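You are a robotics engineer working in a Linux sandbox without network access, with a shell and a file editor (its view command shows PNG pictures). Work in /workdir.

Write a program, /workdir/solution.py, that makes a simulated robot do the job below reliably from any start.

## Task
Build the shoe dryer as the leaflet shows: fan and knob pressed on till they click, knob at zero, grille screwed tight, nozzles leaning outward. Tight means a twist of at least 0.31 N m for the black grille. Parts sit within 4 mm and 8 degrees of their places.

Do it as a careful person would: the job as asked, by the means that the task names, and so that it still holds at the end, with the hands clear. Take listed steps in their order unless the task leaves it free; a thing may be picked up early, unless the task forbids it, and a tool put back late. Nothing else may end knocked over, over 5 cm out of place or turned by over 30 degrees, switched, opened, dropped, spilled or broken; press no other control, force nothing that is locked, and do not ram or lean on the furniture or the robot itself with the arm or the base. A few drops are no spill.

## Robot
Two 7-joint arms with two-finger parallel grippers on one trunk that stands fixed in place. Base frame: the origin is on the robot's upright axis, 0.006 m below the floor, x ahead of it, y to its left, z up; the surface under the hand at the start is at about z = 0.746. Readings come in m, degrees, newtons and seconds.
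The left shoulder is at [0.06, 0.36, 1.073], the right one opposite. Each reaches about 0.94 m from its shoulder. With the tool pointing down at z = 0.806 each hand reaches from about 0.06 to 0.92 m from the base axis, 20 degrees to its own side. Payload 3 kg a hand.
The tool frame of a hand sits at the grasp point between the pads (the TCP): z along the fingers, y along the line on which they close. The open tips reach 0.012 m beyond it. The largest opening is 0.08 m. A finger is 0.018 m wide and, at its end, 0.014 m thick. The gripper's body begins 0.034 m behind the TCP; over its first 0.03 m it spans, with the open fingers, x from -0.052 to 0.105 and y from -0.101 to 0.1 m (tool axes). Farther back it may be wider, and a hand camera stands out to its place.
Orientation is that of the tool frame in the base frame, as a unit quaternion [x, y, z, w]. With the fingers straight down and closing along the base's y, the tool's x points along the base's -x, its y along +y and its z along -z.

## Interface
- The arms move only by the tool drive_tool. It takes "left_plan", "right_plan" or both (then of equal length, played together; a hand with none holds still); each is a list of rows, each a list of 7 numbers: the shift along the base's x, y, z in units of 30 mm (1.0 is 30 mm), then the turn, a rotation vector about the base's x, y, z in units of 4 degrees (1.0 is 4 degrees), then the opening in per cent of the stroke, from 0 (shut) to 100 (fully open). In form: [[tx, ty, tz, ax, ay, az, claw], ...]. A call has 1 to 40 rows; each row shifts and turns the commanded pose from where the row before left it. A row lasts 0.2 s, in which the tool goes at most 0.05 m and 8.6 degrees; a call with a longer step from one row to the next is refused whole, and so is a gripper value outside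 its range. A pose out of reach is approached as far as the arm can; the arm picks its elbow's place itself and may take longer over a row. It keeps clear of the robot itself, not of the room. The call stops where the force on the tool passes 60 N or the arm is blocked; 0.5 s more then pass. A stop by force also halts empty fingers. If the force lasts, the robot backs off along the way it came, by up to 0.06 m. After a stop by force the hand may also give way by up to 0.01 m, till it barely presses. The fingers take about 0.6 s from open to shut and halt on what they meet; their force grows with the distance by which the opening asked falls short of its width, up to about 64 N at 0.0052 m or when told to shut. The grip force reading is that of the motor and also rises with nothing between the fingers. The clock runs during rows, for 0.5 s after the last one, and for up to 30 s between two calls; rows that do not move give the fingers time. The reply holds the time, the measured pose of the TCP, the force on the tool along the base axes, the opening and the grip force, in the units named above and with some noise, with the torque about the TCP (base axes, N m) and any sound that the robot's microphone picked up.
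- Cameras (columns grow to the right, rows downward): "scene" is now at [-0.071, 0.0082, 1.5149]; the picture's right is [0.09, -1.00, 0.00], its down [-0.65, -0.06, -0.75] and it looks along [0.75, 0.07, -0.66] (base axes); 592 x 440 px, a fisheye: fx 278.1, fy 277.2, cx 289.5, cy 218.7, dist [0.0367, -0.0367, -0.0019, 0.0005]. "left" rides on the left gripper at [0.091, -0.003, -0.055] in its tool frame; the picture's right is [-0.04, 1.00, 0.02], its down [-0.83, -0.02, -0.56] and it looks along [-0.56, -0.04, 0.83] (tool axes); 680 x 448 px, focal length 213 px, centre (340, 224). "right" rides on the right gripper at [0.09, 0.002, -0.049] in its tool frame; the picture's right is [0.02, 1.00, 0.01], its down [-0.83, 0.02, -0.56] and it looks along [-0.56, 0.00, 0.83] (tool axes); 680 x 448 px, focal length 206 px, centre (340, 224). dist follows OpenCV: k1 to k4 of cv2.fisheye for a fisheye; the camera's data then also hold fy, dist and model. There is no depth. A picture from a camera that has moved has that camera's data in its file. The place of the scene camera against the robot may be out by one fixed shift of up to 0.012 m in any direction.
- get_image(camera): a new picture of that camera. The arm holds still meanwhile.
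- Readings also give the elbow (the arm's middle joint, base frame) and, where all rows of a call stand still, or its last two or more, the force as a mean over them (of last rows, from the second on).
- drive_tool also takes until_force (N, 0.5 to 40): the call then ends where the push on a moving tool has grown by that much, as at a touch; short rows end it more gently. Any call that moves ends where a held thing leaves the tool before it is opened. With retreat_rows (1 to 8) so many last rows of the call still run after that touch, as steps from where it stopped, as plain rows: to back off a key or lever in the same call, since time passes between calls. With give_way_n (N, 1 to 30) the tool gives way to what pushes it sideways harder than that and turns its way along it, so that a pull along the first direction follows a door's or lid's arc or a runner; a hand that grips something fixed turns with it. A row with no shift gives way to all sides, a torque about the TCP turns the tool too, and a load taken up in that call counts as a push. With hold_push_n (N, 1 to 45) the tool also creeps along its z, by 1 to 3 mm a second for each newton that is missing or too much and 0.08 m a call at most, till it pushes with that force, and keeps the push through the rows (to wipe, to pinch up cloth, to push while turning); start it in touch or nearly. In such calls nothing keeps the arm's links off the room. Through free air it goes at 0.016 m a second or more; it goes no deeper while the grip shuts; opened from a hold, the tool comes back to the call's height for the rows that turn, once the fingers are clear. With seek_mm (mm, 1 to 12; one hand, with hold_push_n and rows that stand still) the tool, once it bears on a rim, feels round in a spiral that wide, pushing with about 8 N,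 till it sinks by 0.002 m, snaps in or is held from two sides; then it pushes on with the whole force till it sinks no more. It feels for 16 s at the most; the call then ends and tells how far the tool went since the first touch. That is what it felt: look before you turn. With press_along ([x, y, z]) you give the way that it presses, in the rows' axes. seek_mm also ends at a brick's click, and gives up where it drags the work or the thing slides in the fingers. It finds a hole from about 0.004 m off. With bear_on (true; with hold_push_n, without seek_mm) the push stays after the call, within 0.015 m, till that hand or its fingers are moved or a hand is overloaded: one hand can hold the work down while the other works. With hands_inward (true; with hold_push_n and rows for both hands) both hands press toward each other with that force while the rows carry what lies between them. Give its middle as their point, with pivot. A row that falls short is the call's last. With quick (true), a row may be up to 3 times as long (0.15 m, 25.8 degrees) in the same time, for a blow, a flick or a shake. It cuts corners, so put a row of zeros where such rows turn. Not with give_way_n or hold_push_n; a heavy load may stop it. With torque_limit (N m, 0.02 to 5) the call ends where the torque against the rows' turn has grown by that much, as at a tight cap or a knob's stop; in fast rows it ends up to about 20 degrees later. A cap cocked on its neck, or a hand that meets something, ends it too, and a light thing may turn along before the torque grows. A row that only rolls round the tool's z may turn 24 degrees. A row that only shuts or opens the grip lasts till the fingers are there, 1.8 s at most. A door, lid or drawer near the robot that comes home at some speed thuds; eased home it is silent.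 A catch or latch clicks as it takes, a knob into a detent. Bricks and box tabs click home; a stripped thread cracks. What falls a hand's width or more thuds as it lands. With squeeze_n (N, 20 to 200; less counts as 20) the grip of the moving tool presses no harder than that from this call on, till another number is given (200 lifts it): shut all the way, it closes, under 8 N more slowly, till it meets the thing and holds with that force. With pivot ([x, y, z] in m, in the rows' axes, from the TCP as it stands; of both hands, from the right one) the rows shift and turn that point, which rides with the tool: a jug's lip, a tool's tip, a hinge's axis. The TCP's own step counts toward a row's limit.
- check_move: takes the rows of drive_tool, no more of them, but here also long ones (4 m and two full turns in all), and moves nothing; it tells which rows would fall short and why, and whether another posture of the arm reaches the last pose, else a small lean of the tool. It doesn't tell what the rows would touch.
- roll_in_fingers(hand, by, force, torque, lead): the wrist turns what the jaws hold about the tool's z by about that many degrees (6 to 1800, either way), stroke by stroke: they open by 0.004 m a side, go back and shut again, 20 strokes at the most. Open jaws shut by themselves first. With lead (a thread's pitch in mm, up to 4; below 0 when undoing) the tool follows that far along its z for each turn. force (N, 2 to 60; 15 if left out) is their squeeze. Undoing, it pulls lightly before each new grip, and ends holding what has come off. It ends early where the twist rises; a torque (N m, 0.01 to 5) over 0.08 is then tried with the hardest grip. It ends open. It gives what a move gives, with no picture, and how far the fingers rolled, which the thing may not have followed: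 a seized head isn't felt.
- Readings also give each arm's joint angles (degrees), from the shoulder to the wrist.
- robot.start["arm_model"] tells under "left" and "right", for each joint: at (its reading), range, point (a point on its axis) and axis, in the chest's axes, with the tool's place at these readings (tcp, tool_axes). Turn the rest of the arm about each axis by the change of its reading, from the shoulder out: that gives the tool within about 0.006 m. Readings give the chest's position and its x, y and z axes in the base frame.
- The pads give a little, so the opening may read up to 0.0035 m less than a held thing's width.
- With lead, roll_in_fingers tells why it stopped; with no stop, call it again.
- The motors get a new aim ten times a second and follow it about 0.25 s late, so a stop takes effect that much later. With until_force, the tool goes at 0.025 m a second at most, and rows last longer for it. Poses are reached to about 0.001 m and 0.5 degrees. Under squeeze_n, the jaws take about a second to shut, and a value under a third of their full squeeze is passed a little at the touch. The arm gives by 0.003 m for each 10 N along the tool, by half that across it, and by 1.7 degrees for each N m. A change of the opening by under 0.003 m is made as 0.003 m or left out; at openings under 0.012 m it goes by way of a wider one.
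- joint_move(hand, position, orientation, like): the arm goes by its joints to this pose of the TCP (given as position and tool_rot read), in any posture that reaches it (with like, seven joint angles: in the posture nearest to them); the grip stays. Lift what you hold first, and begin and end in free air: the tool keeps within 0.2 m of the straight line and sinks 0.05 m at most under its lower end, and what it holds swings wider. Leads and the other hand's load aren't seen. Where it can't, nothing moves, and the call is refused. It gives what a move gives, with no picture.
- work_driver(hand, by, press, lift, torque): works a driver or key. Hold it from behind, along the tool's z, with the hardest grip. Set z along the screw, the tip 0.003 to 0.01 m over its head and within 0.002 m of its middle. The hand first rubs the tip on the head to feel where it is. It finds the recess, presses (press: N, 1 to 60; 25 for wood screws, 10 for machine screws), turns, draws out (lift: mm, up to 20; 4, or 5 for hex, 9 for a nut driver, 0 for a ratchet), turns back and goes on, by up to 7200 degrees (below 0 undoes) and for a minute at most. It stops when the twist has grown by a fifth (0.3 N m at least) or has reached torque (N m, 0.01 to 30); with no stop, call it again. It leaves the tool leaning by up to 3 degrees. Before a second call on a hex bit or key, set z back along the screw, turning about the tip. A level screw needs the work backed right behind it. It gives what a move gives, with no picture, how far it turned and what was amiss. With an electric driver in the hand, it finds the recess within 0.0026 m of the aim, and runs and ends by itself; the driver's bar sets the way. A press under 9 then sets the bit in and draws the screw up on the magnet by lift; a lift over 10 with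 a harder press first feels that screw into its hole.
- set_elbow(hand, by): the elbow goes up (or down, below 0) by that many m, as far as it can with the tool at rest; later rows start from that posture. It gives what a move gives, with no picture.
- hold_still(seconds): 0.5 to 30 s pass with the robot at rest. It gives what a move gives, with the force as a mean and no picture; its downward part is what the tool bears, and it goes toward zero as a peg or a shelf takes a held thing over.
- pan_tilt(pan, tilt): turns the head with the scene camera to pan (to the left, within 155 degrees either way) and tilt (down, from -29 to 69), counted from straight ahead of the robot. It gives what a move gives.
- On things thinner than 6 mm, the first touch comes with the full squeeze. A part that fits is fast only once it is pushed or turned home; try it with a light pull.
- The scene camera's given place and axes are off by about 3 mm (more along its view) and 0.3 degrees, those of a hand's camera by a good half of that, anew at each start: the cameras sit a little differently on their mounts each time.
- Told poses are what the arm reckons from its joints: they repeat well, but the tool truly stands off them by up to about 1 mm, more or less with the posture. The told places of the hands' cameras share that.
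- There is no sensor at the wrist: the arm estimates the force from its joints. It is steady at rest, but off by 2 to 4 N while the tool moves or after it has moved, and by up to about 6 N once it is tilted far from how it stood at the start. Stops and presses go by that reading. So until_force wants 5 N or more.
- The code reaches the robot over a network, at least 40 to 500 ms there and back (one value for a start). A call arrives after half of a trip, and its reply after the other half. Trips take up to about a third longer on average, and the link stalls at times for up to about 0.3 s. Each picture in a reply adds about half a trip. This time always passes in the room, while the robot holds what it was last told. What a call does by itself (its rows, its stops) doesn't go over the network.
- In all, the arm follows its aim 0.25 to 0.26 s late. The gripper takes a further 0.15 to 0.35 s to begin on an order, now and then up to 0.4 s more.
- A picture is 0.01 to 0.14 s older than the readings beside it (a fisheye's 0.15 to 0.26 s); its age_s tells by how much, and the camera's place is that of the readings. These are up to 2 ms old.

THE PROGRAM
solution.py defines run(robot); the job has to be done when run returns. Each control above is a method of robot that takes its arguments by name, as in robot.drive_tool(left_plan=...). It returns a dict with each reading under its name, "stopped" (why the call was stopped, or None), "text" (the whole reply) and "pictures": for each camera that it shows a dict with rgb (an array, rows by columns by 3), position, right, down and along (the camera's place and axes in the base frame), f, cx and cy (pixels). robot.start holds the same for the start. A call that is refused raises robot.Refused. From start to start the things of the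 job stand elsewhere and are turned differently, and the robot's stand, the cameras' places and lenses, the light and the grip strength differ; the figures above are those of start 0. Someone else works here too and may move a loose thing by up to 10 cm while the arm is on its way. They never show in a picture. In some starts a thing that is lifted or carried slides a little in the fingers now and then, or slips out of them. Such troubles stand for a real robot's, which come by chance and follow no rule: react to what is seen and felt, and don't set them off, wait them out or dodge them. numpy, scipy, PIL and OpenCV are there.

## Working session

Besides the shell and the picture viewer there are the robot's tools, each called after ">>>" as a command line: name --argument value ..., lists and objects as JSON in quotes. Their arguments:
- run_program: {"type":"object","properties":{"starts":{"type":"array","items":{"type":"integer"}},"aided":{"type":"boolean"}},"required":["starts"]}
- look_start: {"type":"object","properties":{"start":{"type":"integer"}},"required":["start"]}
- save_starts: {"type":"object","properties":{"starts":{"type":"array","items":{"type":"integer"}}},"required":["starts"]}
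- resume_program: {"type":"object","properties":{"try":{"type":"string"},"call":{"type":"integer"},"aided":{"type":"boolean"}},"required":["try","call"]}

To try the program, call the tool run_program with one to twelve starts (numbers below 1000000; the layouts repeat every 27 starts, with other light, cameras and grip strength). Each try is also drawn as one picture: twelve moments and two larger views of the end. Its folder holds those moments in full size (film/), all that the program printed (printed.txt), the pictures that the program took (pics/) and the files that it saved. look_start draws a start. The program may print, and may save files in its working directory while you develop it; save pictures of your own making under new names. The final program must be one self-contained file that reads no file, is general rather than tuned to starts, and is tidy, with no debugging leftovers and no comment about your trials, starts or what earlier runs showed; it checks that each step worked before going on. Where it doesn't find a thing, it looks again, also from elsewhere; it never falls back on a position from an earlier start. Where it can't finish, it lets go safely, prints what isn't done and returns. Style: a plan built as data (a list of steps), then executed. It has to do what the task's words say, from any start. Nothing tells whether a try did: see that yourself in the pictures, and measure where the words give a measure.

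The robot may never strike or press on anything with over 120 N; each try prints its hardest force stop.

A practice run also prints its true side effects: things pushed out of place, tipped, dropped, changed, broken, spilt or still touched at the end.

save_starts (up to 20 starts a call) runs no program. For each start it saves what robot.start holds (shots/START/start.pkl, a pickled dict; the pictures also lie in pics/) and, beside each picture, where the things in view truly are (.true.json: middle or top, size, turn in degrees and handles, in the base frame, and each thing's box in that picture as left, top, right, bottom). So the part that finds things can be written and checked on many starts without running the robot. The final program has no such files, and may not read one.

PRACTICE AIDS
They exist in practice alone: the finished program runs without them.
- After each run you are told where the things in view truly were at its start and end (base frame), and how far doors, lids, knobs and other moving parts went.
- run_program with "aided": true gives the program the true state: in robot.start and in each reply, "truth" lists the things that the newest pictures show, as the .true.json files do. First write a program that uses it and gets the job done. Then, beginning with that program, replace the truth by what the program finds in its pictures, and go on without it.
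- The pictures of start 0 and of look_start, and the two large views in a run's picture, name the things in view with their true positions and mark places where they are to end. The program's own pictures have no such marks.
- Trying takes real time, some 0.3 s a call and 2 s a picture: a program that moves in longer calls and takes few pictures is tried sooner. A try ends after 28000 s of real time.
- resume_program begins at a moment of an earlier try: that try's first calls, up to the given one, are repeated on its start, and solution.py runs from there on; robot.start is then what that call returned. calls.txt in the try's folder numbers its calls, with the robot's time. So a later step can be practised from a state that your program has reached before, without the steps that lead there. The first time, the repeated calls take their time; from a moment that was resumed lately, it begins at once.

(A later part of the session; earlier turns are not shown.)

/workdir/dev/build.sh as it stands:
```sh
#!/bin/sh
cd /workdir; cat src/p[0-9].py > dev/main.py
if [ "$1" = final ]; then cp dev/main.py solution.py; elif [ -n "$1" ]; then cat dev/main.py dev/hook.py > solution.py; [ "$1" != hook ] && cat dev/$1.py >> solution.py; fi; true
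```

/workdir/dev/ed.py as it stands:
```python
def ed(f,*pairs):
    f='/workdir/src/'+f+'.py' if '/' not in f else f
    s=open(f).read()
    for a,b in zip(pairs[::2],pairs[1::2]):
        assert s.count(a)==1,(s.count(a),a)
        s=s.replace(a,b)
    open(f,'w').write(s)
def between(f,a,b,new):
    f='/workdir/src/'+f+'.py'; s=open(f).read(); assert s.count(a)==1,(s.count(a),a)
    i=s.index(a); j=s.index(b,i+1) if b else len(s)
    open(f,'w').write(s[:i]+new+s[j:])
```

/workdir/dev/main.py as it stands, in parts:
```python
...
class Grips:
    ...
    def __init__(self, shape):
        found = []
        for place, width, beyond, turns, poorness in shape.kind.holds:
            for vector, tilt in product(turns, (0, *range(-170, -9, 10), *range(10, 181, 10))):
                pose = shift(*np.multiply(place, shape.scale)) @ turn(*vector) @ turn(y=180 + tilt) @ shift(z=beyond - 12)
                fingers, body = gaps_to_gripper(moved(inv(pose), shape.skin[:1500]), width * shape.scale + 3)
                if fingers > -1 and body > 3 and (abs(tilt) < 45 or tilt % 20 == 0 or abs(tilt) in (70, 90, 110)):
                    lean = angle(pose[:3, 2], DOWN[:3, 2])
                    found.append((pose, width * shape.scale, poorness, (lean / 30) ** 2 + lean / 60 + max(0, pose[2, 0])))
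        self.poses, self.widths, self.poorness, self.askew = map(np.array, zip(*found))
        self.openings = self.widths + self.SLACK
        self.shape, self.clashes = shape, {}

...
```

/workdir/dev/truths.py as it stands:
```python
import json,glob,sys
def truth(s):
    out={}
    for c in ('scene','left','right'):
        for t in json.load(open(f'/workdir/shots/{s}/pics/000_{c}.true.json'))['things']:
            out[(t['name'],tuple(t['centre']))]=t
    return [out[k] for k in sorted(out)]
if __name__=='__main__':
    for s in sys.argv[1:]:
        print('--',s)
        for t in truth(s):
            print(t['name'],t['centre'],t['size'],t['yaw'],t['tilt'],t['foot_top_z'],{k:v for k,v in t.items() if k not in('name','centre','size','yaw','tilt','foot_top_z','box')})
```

```bash
cd /workdir/dev; python - <<'E'
from ed import *
ed('p3','(lean / 30) ** 2 + lean / 60 +','(lean / 40) ** 2 + lean / 20 +')
E
./build.sh; python t5.py $(seq 0 26); python truths.py 0 | grep -E "cart|duct"
```

```text
0 [605. 126.]: | kno pL10 iL10 | car FAIL  its seat | lon pL10 iL10 9s
1 [712.  96.]: | kno FAIL  its seat | lon pL40 iL40 | lon pR10 iR10 | noz pL10 iL10 | noz pL10 iL10 | noz FAIL  its seat 11s
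2 [743.  20.]: | kno FAIL  its seat | car pR10 iR10 | car FAIL  its seat | lon pR40 iR40 | noz pL10 sL10 pR0 iR0 | noz pL0 sL0 pR60 iR60 | noz FAIL  its seat | noz FAIL  its seat 16s
3 [670. 129.]: | fil pL10 iL10 | lon pL20 iL20 | noz FAIL  its seat 7s
4 [749. -88.]: | fil pL10 iL10 | kno FAIL  its seat | car pR30 hL68 sL20 pR0 iR0 | lon pR20 iR20 | noz pL0 sL0 pR0 iR0 | noz FAIL  its seat | noz FAIL  its seat | noz FAIL  its seat 19s
5 [736.  21.]: | kno pL30 sL30 pL0 iL0 | car pR10 iR10 | car FAIL  its seat | lon pR30 iR30 | lon pR30 sR30 pR10 iR10 | noz pL0 sL0 pL40 iL40 | sho pR20 iR20 | sho pR10 hL80 iL0 | noz pL20 iL20 23s
6 [735. 123.]: | kno pL20 iL20 | car pL10 iL10 | lon pL20 iL20 | lon pR20 iR20 | noz pL20 iL20 | noz pL10 iL10 | sho pR20 iR20 | noz FAIL  its seat | noz FAIL  its seat 8s
7 [720. 126.]: | fan pR10 iR10 | kno pL10 iL10 | car pR0 sR0 pL0 iL0 | car FAIL  its seat | lon pR10 sR10 pL0 iL0 | lon pR30 iR30 | noz pL10 iL10 | sho pR10 iR10 | noz pL10 iL10 17s
8 [688.   2.]: | gri FAIL  its seat | kno FAIL  its seat | car pR20 sR70 pL0 iL0 | lon pR10 iR10 | lon pR10 iR10 | noz pL30 iL30 | sho pR30 iR30 12s
9 [632. 213.]: | fil pL10 iL10 | lon pL20 iL20 | sho pR30 iR60 | noz pL49 hR86 iR0 10s
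10 [702.  73.]: | fil pL10 iL10 | kno pL10 iL10 | car pR10 iR10 | lon pL10 iL10 | noz pL10 iL10 | noz pL10 iL10 5s
11 [634.   4.]: | kno pL30 sL30 pL0 iL0 | car pR60 sR60 pR0 iR0 12s
12 [631.  68.]: | fil pL10 iL10 | kno pL10 iL10 | sho pR20 hL59 iL0 8s
13 [635.  95.]: | sho pR10 sR10 pL0 iL0 | sho pR20 hL38 iL0 10s
14 [660. 110.]: | fil pL10 iL10 | kno pL10 iL10 | car pL10 iL10 | car FAIL  its seat | lon pR30 iR30 | noz pL9 hR91 iR0 11s
15 [675.  61.]: | fil pL10 iL10 | gri pL20 iL20 | kno FAIL  its seat | lon pR20 iR20 | noz pL10 iL10 8s
16 [674. 245.]: | fil pL10 iL10 | gri FAIL  its seat | kno pL20 sL20 pR10 iR10 | car pR10 iR10 | lon pL20 iL20 | lon pR30 iR30 8s
17 [700.  27.]: | gri pL10 iL10 | kno pL10 iL10 | car pR60 sR60 pR0 iR0 | lon pR20 iR20 | noz pL30 iL30 | sho pR20 sR70 pR0 iR0 12s
18 [617. 132.]: | gri pL10 iL10 | lon pL10 iL10 | noz pL10 iL10 | sho FAIL  its seat 8s
19 [681. 140.]: | kno pL30 sL30 pR0 iR0 | car pL10 iL10 | lon pR10 iR10 | noz pL10 iL10 8s
20 [705.  91.]: | gri pR40 iR40 | kno pL10 iL10 | car pL10 iL10 | car FAIL  its seat | lon pR40 iR40 | lon pR10 iR10 | noz pL20 iL20 9s
21 [648.  20.]: | fil pL10 iL10 | kno pL30 sL30 pL0 iL0 | lon pR10 iR10 | lon pR20 sR70 pR0 iR0 | noz pL10 iL10 | noz pL40 iL40 10s
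22 [726.  34.]: | fil pR10 iR10 | kno FAIL  its seat | lon pR30 iR30 | lon pR30 iR30 | noz pL40 iL40 | sho pR30 sR30 pL0 iL0 11s
23 [659. 297.]: | gri pL10 iL10 | kno FAIL  its seat | car FAIL  its seat | lon FAIL  its seat | lon FAIL  its seat 23s
24 [665. 306.]: | kno pL10 iL10 | car pR30 sR30 pL10 iL10 | lon pL10 iL10 | lon FAIL  its seat | noz pL10 iL10 | sho pR10 iR10 | noz FAIL  its seat | noz FAIL  its seat 18s
25 [646. 284.]: | fil pL10 iL10 | gri pL20 iL20 | kno pL30 sL30 pR10 iR10 | car FAIL  its seat | lon pL40 iL40 | lon pR30 hL63 iL0 | sho pL60 sL60 pR0 iR0 21s
26 [687.  -1.]: | fil pL10 iL10 | kno pL10 iL10 | lon pR20 iR20 | noz pL30 iL30 | sho pR20 iR20 | noz pL10 iL10 5s
duct board [0.659, -0.197, 0.755] [0.215, 0.293, 0.02] -95.0 0 [0.746, 0.765] {}
long white duct [0.724, -0.1, 0.822] [0.037, 0.027, 0.137] 145.0 0 [0.754, 0.89] {}
long white duct [0.794, -0.222, 0.822] [0.037, 0.027, 0.137] -140.0 0 [0.754, 0.89] {}
short black duct [0.718, -0.31, 0.793] [0.037, 0.027, 0.078] -126.0 0 [0.753, 0.832] {}
short black duct [0.732, -0.187, 0.793] [0.037, 0.027, 0.078] -42.0 0 [0.754, 0.832] {}
yellow charcoal cartridge [0.546, -0.256, 0.778] [0.025, 0.025, 0.049] -95.0 0 [0.754, 0.802] {}
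yellow charcoal cartridge [0.754, -0.117, 0.778] [0.025, 0.025, 0.049] -77.0 0 [0.754, 0.802] {}
```

```bash
cd /workdir && wc -l src/*.py && cat src/p1.py
```

```text
  293 src/p1.py
  329 src/p2.py
  237 src/p3.py
  544 src/p4.py
 1403 total
"""Builds the shoe dryer of the leaflet.

Every thing is found by fitting its shape to the pictures of the hand cameras. For each step of PLAN a grip is
chosen that suits both where the part lies and where it goes, if need be by way of the table or the other hand.
Lengths are in mm, angles in degrees, and poses are 4 x 4 matrices in the robot's base frame.
"""
from dataclasses import dataclass
from functools import cached_property
from itertools import product

import cv2
import numpy as np
from numpy.linalg import inv, norm
from scipy.spatial import ConvexHull, cKDTree
from scipy.spatial.transform import Rotation


# ------------------------------------------------------------------------------------------------------ the plan

@dataclass(frozen=True)
class Step:
    name: str
    kind: str
    seat: tuple           # the middle of the part's underside on the dryer's base, whose dial is at -y
    depth: float          # how far the part slides in before it sits
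    turns: tuple          # the turns on the base that are all as the leaflet shows
    finish: str = "rest"  # rest, click or screw
    onto: str = None      # the step whose part carries this one, where that is not the base


ANY_TURN = tuple(range(0, 360, 15))
PLAN = [
    Step("fan", "fan", (0, 0, 30.4), 8, ANY_TURN, "click"),
    Step("filter", "filter", (0, 0, 60), 9.3, ANY_TURN),
    Step("grille", "grille", (0, 0, 61), 8.3, ANY_TURN, "screw"),
    Step("knob", "knob", (0, -83, 60.5), 6.5, (0,), "click"),
    Step("first cartridge", "cartridge", (-86, 0, 26), 34, ANY_TURN),
    Step("second cartridge", "cartridge", (86, 0, 26), 34, ANY_TURN),
    Step("first long duct", "long duct", (-86, 76, 60), 22, (0, 180)),
    Step("second long duct", "long duct", (86, 76, 60), 22, (0, 180)),
    Step("first high nozzle", "nozzle", (86, 76, 180), 20, (0,), onto="second long duct"),
    Step("second high nozzle", "nozzle", (-86, 76, 180), 20, (180,), onto="first long duct"),
    Step("first short duct", "short duct", (-86, -76, 60), 22, (0, 180)),
    Step("second short duct", "short duct", (86, -76, 60), 22, (0, 180)),
    Step("first low nozzle", "nozzle", (86, -76, 120), 20, (0,), onto="second short duct"),
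    Step("second low nozzle", "nozzle", (-86, -76, 120), 20, (180,), onto="first short duct"),
]


class Setback(Exception):
    """Something did not go as planned: the step has to look again and start over."""


# ------------------------------------------------------------------------------------------------------ geometry

RANDOM = np.random.default_rng(0)


def frame(change):
    """Poses from rows of three shifts and a rotation vector."""
    change = np.asarray(change, float)
    pose = np.tile(np.eye(4), change.shape[:-1] + (1, 1))
    turned = Rotation.from_rotvec(change[..., 3:].reshape(-1, 3), degrees=True).as_matrix()
    pose[..., :3, :3] = turned.reshape(change.shape[:-1] + (3, 3))
    pose[..., :3, 3] = change[..., :3]
    return pose


def shift(x=0, y=0, z=0):
    return frame(np.stack(np.broadcast_arrays(x, y, z, 0, 0, 0), -1))


def turn(x=0, y=0, z=0):
    return frame(np.stack(np.broadcast_arrays(0, 0, 0, x, y, z), -1))


def moved(pose, points):
    return points @ np.swapaxes(pose[..., :3, :3], -1, -2) + pose[..., None, :3, 3]


def way(start, end):
    """The shift and the rotation vector, in base axes, that lead from one pose to another."""
    turned = Rotation.from_matrix(end[..., :3, :3] @ np.swapaxes(start[..., :3, :3], -1, -2))
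    return np.concatenate([(end - start)[..., :3, 3], turned.as_rotvec(degrees=True)], -1)


def angle(a, b):
    return np.degrees(np.arccos(np.clip((a * b).sum(-1), -1, 1)))


def lattice(*axes):
    return np.stack(np.meshgrid(*axes, indexing="ij"), -1).reshape(-1, len(axes)).astype(float)


def circle(radius, z, count=32):
    around = np.arange(count) * 2 * np.pi / count
    radius *= 1 + (np.pi / count) ** 2 / 3
    return np.stack([radius * np.cos(around), radius * np.sin(around), np.full(count, z)], 1)


def octagon(a, b, cut, z):
    half = np.array([(a, b - cut, z), (a - cut, b, z), (cut - a, b, z), (-a, b - cut, z)])
    return np.concatenate([half, half * (-1, -1, 1)])


def oblong(x0, x1, y0, y1, z):
    return np.array([(x1, y1, z), (x0, y1, z), (x0, y0, z), (x1, y0, z)], float)


def rounded(a, b, radius, z):
    ring = np.tile(circle(radius, z, 36), (2, 1))
    middles = oblong(radius - a, a - radius, radius - b, b - radius, 0)
    return np.concatenate([ring[9 * k:9 * k + 10] + middle for k, middle in enumerate(middles)])


def loft(rings, closed=True):
    """The triangles of a skin over rings of equally many points."""
    rings = np.array(rings, float)
    after = np.roll(rings, -1, 1)
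    faces = [np.stack(corners, 2).reshape(-1, 3, 3)
             for corners in ((rings[:-1], after[:-1], after[1:]), (rings[:-1], after[1:], rings[1:]))]
    return np.concatenate(faces + ([patch(rings[0, ::-1]), patch(rings[-1])] if closed else []))


def patch(ring):
    return np.stack(np.broadcast_arrays(ring[0], ring[1:-1], ring[2:]), 1)


def lathe(profile, count=32, closed=True):
    return loft([circle(radius, z, count) for radius, z in profile], closed)


def tube(outer, inner, z0, z1):
    return loft([octagon(*size, z) for size, z in ((inner, z1), (inner, z0), (outer, z0), (outer, z1), (inner, z1))],
                closed=False)


def block(x0, x1, y0, y1, z0, z1):
    return loft([oblong(x0, x1, y0, y1, z) for z in (z0, z1)])


def scatter(faces, density):
    """Points strewn over triangles, so many to the square mm."""
    area = norm(np.cross(faces[:, 1] - faces[:, 0], faces[:, 2] - faces[:, 0]), axis=1) / 2
    chosen = RANDOM.choice(len(faces), int(area.sum() * density), p=area / area.sum())
    return np.einsum("nk,nkj->nj", RANDOM.dirichlet((1, 1, 1), len(chosen)), faces[chosen])


# ---------------------------------------------------------------------------------------------------- the things

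def base_faces():
    body = [rounded(120, 110, 12, 3), rounded(120, 110, 12, 60), circle(43, 60, 40), circle(43, 26, 40)]
    socket = tube((23, 18, 8), (19.4, 14.4, 6), 60, 82)
    return [loft(body), patch(circle(16, 30, 20)), lathe([(3, 60), (3, 67)], 12) + (0, -83, 0),
            lathe([(49.3, 60), (49.3, 69.3), (46.5, 69.3), (46.5, 60)], 40, closed=False),
            *(socket + (x, y, 0) for x, y in product((-86, 86), (-76, 76))),
            *(patch(circle(13.4, 60, 24)) + (x, 0, 0) for x in (-86, 86))]


def leaflet_faces():
    return [moved(turn(y=-60), block(0, 322, -210, 210, 0, 0.5))]


def fan_faces():
    blade = loft([[(39, 4.3, z), (26.6, -1, z), (26.6, -2.6, z), (39, 2.7, z)] for z in (2, 14)])
    return [lathe([(40, 0), (40, 2), (9, 2), (9, 27)]), *(moved(turn(z=a), blade) for a in range(0, 360, 30))]


def filter_faces():
    return [lathe([(45.6, 0), (45.6, 4)], 40), patch(circle(42, 4, 40)), lathe([(8, 4), (8, 15)], 20)]


def grille_faces():
    hoops = [lathe([(a, z), (b, z), (b, 21), (a, 21), (a, z)], 36, closed=False)
             for a, b, z in ((50.4, 53, 0), (40, 42, 19), (31, 33, 19), (22, 24, 19))]
    spokes = [moved(turn(z=a), block(13, 51, -1.2, 1.2, 19, 21)) for a in range(0, 360, 30)]
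    return [lathe([(14, 19), (14, 21)], 20), block(-21, 21, -6.2, 6.2, 21, 34), *hoops, *spokes]


def knob_faces():
    return [lathe([(14, 0), (14, 16), (13, 17)]), patch(oblong(-1.1, 1.1, 2, 12.5, 17))]


def cartridge_faces():
    return [lathe([(11.8, 0), (12.8, 1), (12.8, 49), (11.8, 50)])]


def duct_faces(length):
    return [tube((19, 14, 6.2), (16, 11, 4.4), 0, length)]


def nozzle_faces():
    sections = [(-0.4, 22, 0, 22.9, 17.6), (0.9, 33, 6, 20.2, 17.8), (4.4, 43.9, 14, 17.3, 18.8),
                (10.6, 55.7, 24, 13.2, 21.2), (19.7, 68.6, 32, 11.2, 22.9), (29.7, 81.5, 36, 9.3, 23),
                (39.2, 92.1, 38, 7, 21.3), (44.4, 98.6, 40, 6, 15.9), (45.9, 101.9, 40, 3, 10.5)]
    ring = circle(1, 0, 20).round(9)
    ring = np.sign(ring) * abs(ring / ring.max()) ** 0.51
    mouth, collar = (19.4, 14.4, 6), (22.5, 17.5, 7.8)
    return [loft([octagon(*mouth, 19.5), octagon(*mouth, 0), octagon(*collar, 0), octagon(*collar, 22)]),
            loft([moved(shift(x, 0, z) @ turn(y=lean), ring * (a, b, 0)) for x, z, lean, a, b in sections])]


@dataclass(frozen=True)
class Kind:
    """A thing at its nominal size. Turns are rotation vectors."""
    colour: str
    faces: list
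    rests: tuple = ((0, 0, 0),)  # the turns in which it lies on a table
    alike: tuple = ()            # turns that leave its outline much the same
    marks: tuple = ()            # light points, dark points and the turns that they alone tell apart
    holds: tuple = ()            # middle of the hold, width, how far the fingertips pass it, turns of the jaws, poorness
    swing: float = 180           # how far it may stand turned, either way
    reversible: bool = False     # whether either end may go in


def spun(*angles):
    return tuple((0, 0, a) for a in angles)


def duct_kind(colour, length):
    places = ((length - 18, 12, 0), (18, 12, 0), (length - 12, 6, 0.4), (12, 6, 0.4), (length / 2, 6, 0.3))
    return Kind(colour, duct_faces(length), (UPRIGHT, (90, 0, 0), (0, 90, 0)), spun(45, 90, 135), reversible=True,
                holds=tuple(((0, 0, z), width, beyond, spun(a, a + 180), poorness + a / 400)
                            for (z, beyond, poorness), (width, a) in product(places, ((28, 0), (38, 90)))))


UPRIGHT, OVERTURNED = (0, 0, 0), (180, 0, 0)
ACROSS, ALL_ROUND = spun(0, 180), spun(*range(0, 360, 30))
LABELS = np.concatenate([lattice((-3, -1, 1, 3), (-2, 0, 2), 60) + at for at in ((0, -63, 0), (-27, -81, 0), (27, -81, 0))])
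POINTER = lattice(0, range(4, 12), 17)
KINDS = {
    "base": Kind("grey", base_faces(), alike=spun(90), marks=(LABELS, LABELS * (1, -1, 1), spun(180))),
    "leaflet": Kind("paper", leaflet_faces(), swing=30),
    "nozzle": Kind("teal", nozzle_faces(), (UPRIGHT, UPRIGHT, (0, -131, 0), (0, 103, 0), (90, 0, 0), (-90, 0, 0)),
                   holds=(((25, 0, 76), 46, 12, ACROSS, 0), ((31, 0, 83), 46, 5, ACROSS, 1), ((17, 0, 65), 45, 7, ACROSS, 0.7),
                          ((0.5, 0, 28), 35.4, 12, ACROSS, 0), ((0, 0, 12), 35, 8, ACROSS, 0.5),
                          ((0, 0, 12), 45, 8, spun(90, 270), 0.5))),
    "filter": Kind("blue", filter_faces(), holds=(((0, 0, 11), 16, 4.5, ALL_ROUND, 0),)),
    "knob": Kind("orange", knob_faces(), marks=(POINTER, POINTER * (1, -1, 1), spun(*range(10, 360, 10))),
                 holds=(((0, 0, 11), 28, 6, ALL_ROUND, 0),)),
    "fan": Kind("white", fan_faces(), holds=(((0, 0, 21.5), 18, 5.5, ALL_ROUND, 0),)),
    "long duct": duct_kind("white", 140),
    "grille": Kind("black", grille_faces(), (UPRIGHT, OVERTURNED), spun(30, 60, 90, 120, 150),
                   holds=(((0, 0, 29), 12.4, 5.5, ACROSS, 0),)),
    "short duct": duct_kind("black", 80),
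    "cartridge": Kind("yellow", cartridge_faces(), (UPRIGHT, (90, 0, 0)), marks=(circle(2, 50), circle(7, 50), (OVERTURNED,)),
                      holds=tuple(((0, 0, z), 25.6, 6, ALL_ROUND, 0) for z in (43, 8))),
}


class Shape:
    """A kind of thing at the size of this kit, with its edges and points on and around it."""

    def __init__(self, name, scale):
        self.name, self.kind, self.scale = name, KINDS[name], scale
        self.faces = np.concatenate(self.kind.faces) * scale
        normals = np.cross(self.faces[:, 1] - self.faces[:, 0], self.faces[:, 2] - self.faces[:, 0])
        normals /= norm(normals, axis=1, keepdims=True) + 1e-12
        sides = {}
        for face, normal in zip(self.faces.round(4).tolist(), normals):
            for k in range(3):
                sides.setdefault(tuple(sorted((tuple(face[k]), tuple(face[k - 1])))), []).append(normal)
        flanks = np.array([(pair[0], pair[-1]) for pair in sides.values()])
        flat = np.where([len(pair) > 1 for pair in sides.values()], flanks.prod(1).sum(1), 0)
        bent = flat < 0.9999
        self.edges, self.flanks, self.sharp = np.array(list(sides))[bent], flanks[bent], flat[bent] < 0.8
        hull = ConvexHull(np.unique(self.faces.reshape(-1, 3), axis=0))
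        self.corners = hull.points[hull.vertices]
        self.middle = (hull.min_bound + hull.max_bound) / 2
        self.radius = norm(self.corners - self.middle, axis=1).max()
        self.skin = scatter(self.faces, min(1.0, 60 / self.radius))
        rim = max(5.0, self.radius / 10)
        near = RANDOM.uniform(hull.min_bound - 2 * rim, hull.max_bound + 2 * rim, (2000, 3))
        outside = (near @ hull.equations[:, :3].T + hull.equations[:, 3]).max(1)
        self.halo = near[abs(outside - 1.2 * rim) < 0.6 * rim][:90]
        self.core = self.middle + 0.92 * (self.skin[:70] - self.middle)

    def about_middle(self, change):
        return shift(*self.middle) @ change @ shift(*-self.middle)


@dataclass(eq=False)
class Thing:
    shape: Shape
    pose: np.ndarray

    @property
    def middle(self):
        return moved(self.pose, self.shape.middle)[0]

    @property
    def foot(self):
        return moved(self.pose, self.shape.corners)[:, 2].min()
```

```bash
cd /workdir && cat src/p2.py
```

```text
# -------------------------------------------------------------------------------------------------------- vision

HANDS = ("left", "right")


def tool_pose(reading, hand):
    turned = Rotation.from_quat(reading[hand + "_tool_rot"]).as_rotvec(degrees=True)
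    return frame([*np.multiply(reading[hand + "_position"], 1000), *turned])


def gripper_faces(opening):
    """The fingers and the gripper's body in the tool frame, a little oversize: what they hide from a camera."""
    finger = loft([oblong(-13, 13, 8, 29, -38), oblong(-12, 12, 12, 28, -20), oblong(-11, 11, 4, 18, -8),
                   oblong(-11, 11, -1, 18, -7), oblong(-11, 11, -1, 16, 14)]) + (0, opening / 2, 0)
    return np.concatenate([finger, finger * (-1, -1, 1), block(-21, 21, -102, 102, -70, -33)])


def ramp(value, start, end):
    return np.clip((value - start) / (end - start), 0, 1)


def closed(image, size):
    return cv2.morphologyEx(image, cv2.MORPH_CLOSE, np.ones((size, size)))


class View:
    """A picture of a hand camera. mounts holds for each camera how it truly sits against its told place."""

    def __init__(self, hand, picture, reading, mounts):
        self.hand, self.mounts, self.rgb = hand, mounts, np.asarray(picture["rgb"])
        axes = Rotation.from_matrix(np.transpose([picture[key] for key in ("right", "down", "along")]))
        self.told = frame([*np.multiply(picture["position"], 1000), *axes.as_rotvec(degrees=True)])
        self.focus, self.centre = picture["f"], np.array([picture["cx"], picture["cy"]]) - 0.5
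        self.light = cv2.GaussianBlur((self.rgb.astype(np.float32) / 255) ** 2.2, (0, 0), 0.6)
        self.tool, self.opening = tool_pose(reading, hand), reading[hand + "_gripper_width"] * 1000
        self.grippers = np.concatenate([moved(tool_pose(reading, h), gripper_faces(reading[h + "_gripper_width"] * 1000))
                                        for h in HANDS])

    @property
    def inward(self):
        """From the base frame to the camera's."""
        return inv(self.told @ self.mounts[self.hand])

    def pixel(self, points):
        return self.centre + self.focus * points[..., :2] / np.maximum(points[..., 2:], 0.1)

    def shows(self, points):
        return (abs(self.pixel(points) - self.centre) < self.centre - 4).all(-1) & (points[..., 2] > 15)

    def sample(self, image, points):
        column, row = np.moveaxis(np.clip(self.pixel(points) + 0.5, 0, 2 * self.centre).astype(int), -1, 0)
        return image[row, column]

    def visible(self, points, things):
        """Which of these points in the camera's frame neither the things nor the grippers hide."""
        seen = self.shows(points)
        if seen.any():
            faces = moved(self.inward, np.concatenate([self.grippers] + [moved(t.pose, t.shape.faces) for t in things]))
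            spots, corners = self.pixel(points[seen]), self.pixel(faces)
            faces = faces[((corners.max(1) >= spots.min(0)) & (corners.min(1) <= spots.max(0))).all(1)]
            cones = inv(faces[np.linalg.det(faces) < -1e-3]).astype(np.float32)
            rays = (points[seen] * (1 - 1.2 / norm(points[seen], axis=1, keepdims=True))).astype(np.float32)
            a, b, c = (rays @ cones[:, :, k].T for k in range(3))
            seen[seen] = ~((a > 0) & (b > 0) & (c > 0) & (a + b + c > 1)).any(1)
        return seen

    def covered(self, things):
        """The pixels that these things and the grippers take up."""
        mask = np.zeros(self.rgb.shape[:2], np.uint8)
        inward = self.inward
        for points in [*moved(inward, self.grippers), *(moved(inward @ t.pose, t.shape.corners) for t in things)]:
            if (points[:, 2] > 5).sum() > 2:
                cv2.fillConvexPoly(mask, cv2.convexHull(self.pixel(points[points[:, 2] > 5]).round().astype(np.int32)), 1)
        return cv2.dilate(mask, np.ones((3, 3))) > 0

    @cached_property
    def colours(self):
        """How well each pixel has each colour, with the fingers as white and the wood as the measure of brightness."""
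        image = np.log(cv2.GaussianBlur(self.rgb.astype(np.float32), (0, 0), 0.8) + 6)
        fingers = lattice(9, np.outer((-1, 1), self.opening / 2 + np.arange(17, 23)).ravel(), range(-28, -16))
        white = np.median(self.sample(image, moved(self.inward @ self.tool, fingers)), 0)
        red, green, blue = np.moveaxis(image - white, -1, 0)
        warm = red - blue
        wood = warm >= np.clip(0.12, *np.percentile(warm, (45, 85)))
        tint = max(0.12, np.median(warm[wood]))
        dark, pale = red - np.median(red[wood]), blue - np.median(blue[wood])
        plain = ramp(warm, 0.8 * tint + 0.02, 0.45 * tint + 0.02) * ramp(green - red, 0.25, 0.12)
        sunk = red - closed(red, 45)
        black = ramp(dark + 1.5 * sunk - 0.6 * plain, -0.7, -1.4) * ramp(green - red, 0.3, 0.15)
        printed = ramp(cv2.morphologyEx(green, cv2.MORPH_GRADIENT, np.ones((13, 13))), 0.2, 0.4)
        reddish = red - green - 0.1 * (green - blue)
        return {"teal": ramp(green - red, 0.15, 0.35) * ramp(blue - green - 0.5 * (green - red), 0.05, -0.05),
                "blue": ramp(blue - green, 0.08, 0.18) * ramp(blue - red, 0.2, 0.35),
                "orange": ramp(reddish, 0.28, 0.45),
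                "yellow": ramp(warm - tint, 0.25, 0.55) * ramp(reddish, 0.45, 0.3),
                "white": plain * ramp(pale, -0.3, 0.05),
                "paper": closed(plain * printed * ramp(pale, -0.1, 0.25), 21),
                "grey": plain * ramp(dark, -0.1, -0.35),
                "black": closed(black, 5)}


class Outline:
    """Points along the visible edges of a thing, and the edges that the picture has across each of them."""

    def __init__(self, thing, view, others, reach):
        shape, self.view = thing.shape, view
        pose = view.inward @ thing.pose
        ends = moved(pose, shape.edges)
        facing = np.einsum("ekj,ej->ek", shape.flanks @ pose[:3, :3].T, ends[:, 0]) < 0
        ends = ends[((facing[:, 0] != facing[:, 1]) | (shape.sharp & facing[:, 0])) & (ends[..., 2] > 15).all(1)]
        runs = view.pixel(ends[:, 1]) - view.pixel(ends[:, 0])
        lengths = np.clip(norm(runs, axis=1), 1e-9, 600)
        self.spacing = max(2.5, lengths.sum() / 1500)
        marks = np.arange(1, lengths.sum() - 1, self.spacing)
        edge = np.searchsorted(np.cumsum(lengths), marks)
        left = ((np.cumsum(lengths)[edge] - marks) / lengths[edge])[:, None]
        points = ends[edge, 0] * left + ends[edge, 1] * (1 - left)
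        seen = view.visible(points, [thing, *others])
        self.points, along = points[seen], runs[edge[seen]]
        if not len(self.points):
            return
        along /= norm(along, axis=1, keepdims=True)
        across = along[:, ::-1] * (1, -1)
        depth = self.points[:, 2:]
        self.slope = np.hstack([across, -(across * self.points[:, :2]).sum(1, keepdims=True) / depth]) * view.focus / depth
        self.reach = int(np.clip(reach * view.focus / np.median(depth) + 3, 4, 40))
        steps = np.arange(-self.reach - 1, self.reach + 1.1, 0.5)
        lines = view.pixel(self.points)[:, None] + across[:, None] * steps[:, None]
        strips = [cv2.remap(view.light, (lines + k * along[:, None]).astype(np.float32), None, cv2.INTER_CUBIC,
                            borderMode=cv2.BORDER_REPLICATE) for k in (-1, 0, 1)]
        light = sum(strips) / 3
        rise = norm(light[:, 2:] - light[:, :-2], axis=2)
        before, here, after = rise[:, :-2], rise[:, 1:-1], rise[:, 2:]
        peak = (here >= before) & (here > after)
        askew = norm(strips[2] - strips[0], axis=2)[:, 2:-2] / 2
        contrast = (here - askew) / (abs(light[:, 2:-2]).mean(2) + 0.004) ** 0.7
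        self.strength = peak * np.sqrt(ramp(contrast, 0.03, 0.25))
        self.offset = steps[2:-2] + peak * 0.25 * (after - before) / np.maximum(2 * here - before - after, 1e-9)

    def motion(self, anchor):
        """Pixels that each point goes across its edge for each mm and degree of a change in the frame anchor."""
        to_anchor = inv(self.view.inward @ anchor)
        slope = self.slope @ to_anchor[:3, :3].T
        return np.hstack([slope, np.radians(np.cross(moved(to_anchor, self.points), slope))])

    def pull(self, expected, blur):
        """For each point, the weight of the picture's edges near the expected offset and their mean offset."""
        weights = self.strength * np.exp(-0.5 * ((self.offset - expected[:, None]) / blur) ** 2)
        total = weights.sum(1) + 1e-9
        return total / (total + 0.3), (weights * self.offset).sum(1) / total

    def merit(self, expected, blur):
        """How much edge each column of expected offsets meets."""
        kernel = np.exp(-0.5 * (np.arange(-12, 13) / 2 / blur) ** 2)[None]
        response = np.minimum(cv2.filter2D(self.strength, -1, kernel, borderType=cv2.BORDER_CONSTANT), 1)
        response[:, [0, -1]] = 0
        index = np.clip(2 * (expected + self.reach) + 0.5, 0, response.shape[1] - 1).astype(int)
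        return np.take_along_axis(response, index, 1).sum(0)


def outlines(thing, views, others, reach):
    found = [Outline(thing, view, others, reach) for view in views]
    return [outline for outline in found if len(outline.points) > 8]


def best_guess(lines, motions, spread):
    """The change within the spread that puts the outlines on the most edge, by a search that narrows down."""
    guesses, count = np.zeros((1, 6)), sum(map(len, motions))
    for width, brood, blur in ((1, 1500, 1.6), (0.4, 40, 1.3), (0.2, 30, 1), (0.08, 30, 0.7)):
        guesses = np.concatenate([guesses, np.repeat(guesses, brood, 0)])
        guesses[len(guesses) // (brood + 1):] += RANDOM.normal(0, width * spread, (len(guesses) // (brood + 1) * brood, 6))
        merit = sum(line.merit(motion @ guesses.T, blur) for line, motion in zip(lines, motions)) / count
        guesses = guesses[np.argsort(0.002 * ((guesses / spread) ** 2).sum(1) - merit)[:12]]
    return guesses[0]


def least_squares(lines, motions, change, spread, prior, blurs):
    for blur in blurs:
        weights, offsets = np.hstack([line.pull(motion @ change, blur) for line, motion in zip(lines, motions)])
        rows = np.concatenate(motions)
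        change = np.linalg.solve(rows.T * weights @ rows + np.diag(spread ** -2.0),
                                 rows.T @ (weights * offsets) + prior / spread ** 2)
    return change


def fit(thing, views, others, spread, anchor=None, search=True):
    """The thing with its edges laid on the pictures'. spread: how far it may be off, in the frame anchor."""
    anchor = shift(*thing.middle) if anchor is None else anchor
    spread, total = np.maximum(spread, 1e-3), np.zeros(6)
    fitted = Thing(thing.shape, thing.pose)
    for wide in (search, False):
        reach = 2.5 * (spread[:3].max() + np.radians(spread[3:].max()) * thing.shape.radius / 2)
        lines = outlines(fitted, views, others, reach if wide else 1)
        if not lines:
            break
        motions = [line.motion(anchor) for line in lines]
        change = best_guess(lines, motions, spread) if wide else np.zeros(6)
        change = least_squares(lines, motions, change, spread, -total, (1.2, 1, 0.8, 0.6, 0.5, 0.5))
        fitted.pose = anchor @ frame(change) @ inv(anchor) @ fitted.pose
        total += change
    return fitted


def likeness(thing, views, others):
    """From 0 to 1, how well the pictures show the edges and the colour of the thing; None where it is hidden."""
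    lines = outlines(thing, views, others, 0)
    if sum(len(line.points) for line in lines) <= 0.3 * sum(len(line.points) for line in outlines(thing, views, [], 0)):
        return None
    edges = np.concatenate([(line.strength * np.exp(-line.offset ** 2)).max(1) for line in lines])
    colour = [[0.5]]
    for view in (line.view for line in lines):
        points = moved(view.inward @ thing.pose, thing.shape.skin[:400])
        colour.append(view.sample(view.colours[thing.shape.kind.colour], points[view.visible(points, [thing, *others])]))
    return edges.mean() * ramp(np.concatenate(colour).mean(), 0.05, 0.5)


def marking(thing, views, others):
    """How clearly the light and the dark marks of the thing are where they belong; 0 where they are hidden."""
    total = 0
    for view in views:
        pose = view.inward @ thing.pose
        points = moved(pose, np.array(thing.shape.kind.marks[:2]) * thing.shape.scale)
        seen = view.visible(points.reshape(-1, 3), [thing, *others]).reshape(2, -1)
        if seen.mean(1).min() > 0.5:
            light, dark = (view.sample(view.light[..., 1], p[s]).mean() + 1e-4 for p, s in zip(points, seen))
            squarely = max(0, -pose[:3, 2] @ points[0, 0] / norm(points[0, 0]) - 0.2)
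            total += (np.log(light / dark) - 0.08) * squarely * min(1, (250 / points[0, 0, 2]) ** 2)
    return total


def calibrate(base, views, others):
    """The base with its true size and pose. Corrects the mounts of the cameras so that all views agree on it."""
    spread = np.array([3, 3, 3, 0.05, 0.05, 1, 0.03] + [2, 2, 3, 0.25, 0.25, 0.25] * 2)
    mounts = views[0].mounts
    for blurs in ((2.5, 2.5, 2, 2, 1.5, 1.5), (1.5, 1.2, 1, 1, 0.8, 0.8), (0.7, 0.6, 0.5, 0.5)):
        lines, motions = outlines(base, views, others, 5), []
        for line in lines:
            motion = np.zeros((len(line.points), 19))
            motion[:, :6] = line.motion(base.pose)
            motion[:, 6] = (motion[:, :3] * moved(inv(line.view.inward @ base.pose), line.points)).sum(1)
            first = 7 + 6 * HANDS.index(line.view.hand)
            motion[:, first:first + 6] = -line.motion(inv(line.view.inward))
            motions.append(motion)
        level = np.degrees(np.cross((0, 0, 1), base.pose[2, :3]))
        prior = np.concatenate([np.zeros(3), level, [0], *(way(mounts[hand], np.eye(4)) for hand in HANDS)])
        change = least_squares(lines, motions, np.zeros(19), spread, prior, blurs)
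        base = Thing(Shape("base", base.shape.scale * (1 + change[6])), base.pose @ frame(change[:6]))
        for hand, correction in zip(HANDS, change[7:].reshape(2, 6)):
            mounts[hand] = mounts[hand] @ frame(correction)
    return base


def sightings(shape, views, known, area, levels, tumbled=False):
    """Poses over the area and on one of the levels at which all views show the shape's colour, the best first."""
    plain = ("white", "paper", "grey", "black")
    confusing = [t for t in known if t.shape.kind.colour in (plain if shape.kind.colour in plain else shape.kind.colour)]
    evidence = []
    for view in views:
        colour = view.colours[shape.kind.colour]
        weight = np.where(view.covered(known), colour, 1) * ~view.covered(confusing)
        weight[[0, -1]] = weight[:, [0, -1]] = 0
        evidence.append(np.dstack([colour * weight, weight]))

    def filled(points):
        total = sum(view.sample(image, moved(view.inward, points.reshape(-1, 3))) for view, image in zip(views, evidence))
        return ((total[:, 0] / (total[:, 1] + 0.5)) ** 3).reshape(points.shape[:-1])

    def dropped(poses, level):
        poses[:, 2, 3] = level - (poses[:, 2, :3] @ shape.corners.T).min(1)
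        return poses, filled(moved(poses, shape.core)).mean(1) - filled(moved(poses, shape.halo)).mean(1)

    count, kept, brood = 1440, 24, 12
    seeds = lattice(*(np.arange(low, high, 7) for low, high in area), min(levels) + np.array([15, 40, 75]))
    chance = filled(seeds) ** 2 + 1e-12
    seeds = seeds[RANDOM.choice(len(seeds), count, p=chance / chance.sum())]
    rests = RANDOM.normal(0, 90, (count, 3)) if tumbled else np.resize(shape.kind.rests, (count, 3))
    poses = shift(*seeds.T) @ turn(z=shape.kind.swing * RANDOM.uniform(-1, 1, count)) @ turn(*rests.T) @ shift(*-shape.middle)
    level = RANDOM.choice(levels, count)
    poses, merit = dropped(poses, level)
    best = merit.reshape(-1, kept).argmax(0) * kept + np.arange(kept)
    poses, level = poses[best], np.repeat(level[best], brood)
    for width in (1, 1, 0.7, 0.5, 0.35, 0.25, 0.15):
        spread = width * np.array([shape.radius / 7, shape.radius / 7, 0, 20 * tumbled, 20 * tumbled, 25])
        changes = RANDOM.normal(0, spread, (kept, brood, 6))
        changes[:, 0] = 0
        middles = shift(*moved(poses, shape.middle[None]).T).swapaxes(0, 1)
        poses, merit = dropped((middles @ frame(changes) @ inv(middles) @ poses[:, None]).reshape(-1, 4, 4), level)
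        best = merit.reshape(kept, brood).argmax(1) + brood * np.arange(kept)
        poses, merit = poses[best], merit[best]
    found = []
    for k in np.argsort(-merit):
        body = moved(poses[k], shape.core)
        if merit[k] > max(0.03, 0.4 * merit.max()) and all(
                cKDTree(moved(t.pose, shape.skin[:1500])).query(body)[0].mean() > shape.radius / 12 for t in found):
            found.append(Thing(shape, poses[k]))
    return found


def levelled(thing):
    """The thing tipped about its middle into the nearest way in which it rests on a table."""
    ups = turn(*np.transpose(thing.shape.kind.rests))[:, 2, :3] @ thing.pose[:3, :3].T
    up = max((*ups, *-ups), key=lambda axis: axis[2])
    tip = np.cross(up, (0, 0, 1))
    tip *= angle(up, np.eye(3)[2]) / (norm(tip) + 1e-12) * (up[2] > 0.98)
    return Thing(thing.shape, shift(*thing.middle) @ turn(*tip) @ shift(*-thing.middle) @ thing.pose)


def recognise(guess, views, others, spread):
    """The best fit near a guess, of all the turns in which the thing looks alike, and its likeness."""
    shape = guess.shape
    views = sorted((v for v in views if v.shows(moved(v.inward, guess.middle))[0]),
                   key=lambda v: norm(v.told[:3, 3] - guess.middle))[:5]
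    others = [t for t in others if norm(t.middle - guess.middle) < t.shape.radius + shape.radius + 120]

    def twins(thing, turns):
        return [Thing(shape, thing.pose @ shape.about_middle(turn(*vector))) for vector in (UPRIGHT, *turns)]

    def best_of(things):
        return max(((likeness(thing, views, others) or 0, thing) for thing in things), key=lambda pair: pair[0])

    first = fit(guess, views, others, spread)
    thing = best_of([first] + [fit(twin, views, others, spread) for twin in twins(first, shape.kind.alike)])[1]
    if shape.kind.marks:
        thing = max(twins(thing, shape.kind.marks[2]), key=lambda twin: marking(twin, views, others))
    score, thing = best_of([thing, fit(thing, views, others, np.divide(spread, 2))])
    flat_score, flat = best_of([fit(levelled(thing), views, others, (1, 1, 1, 0, 0, 3), search=False)])
    return (flat_score, flat) if flat_score > score - 0.04 else (score, thing)
```

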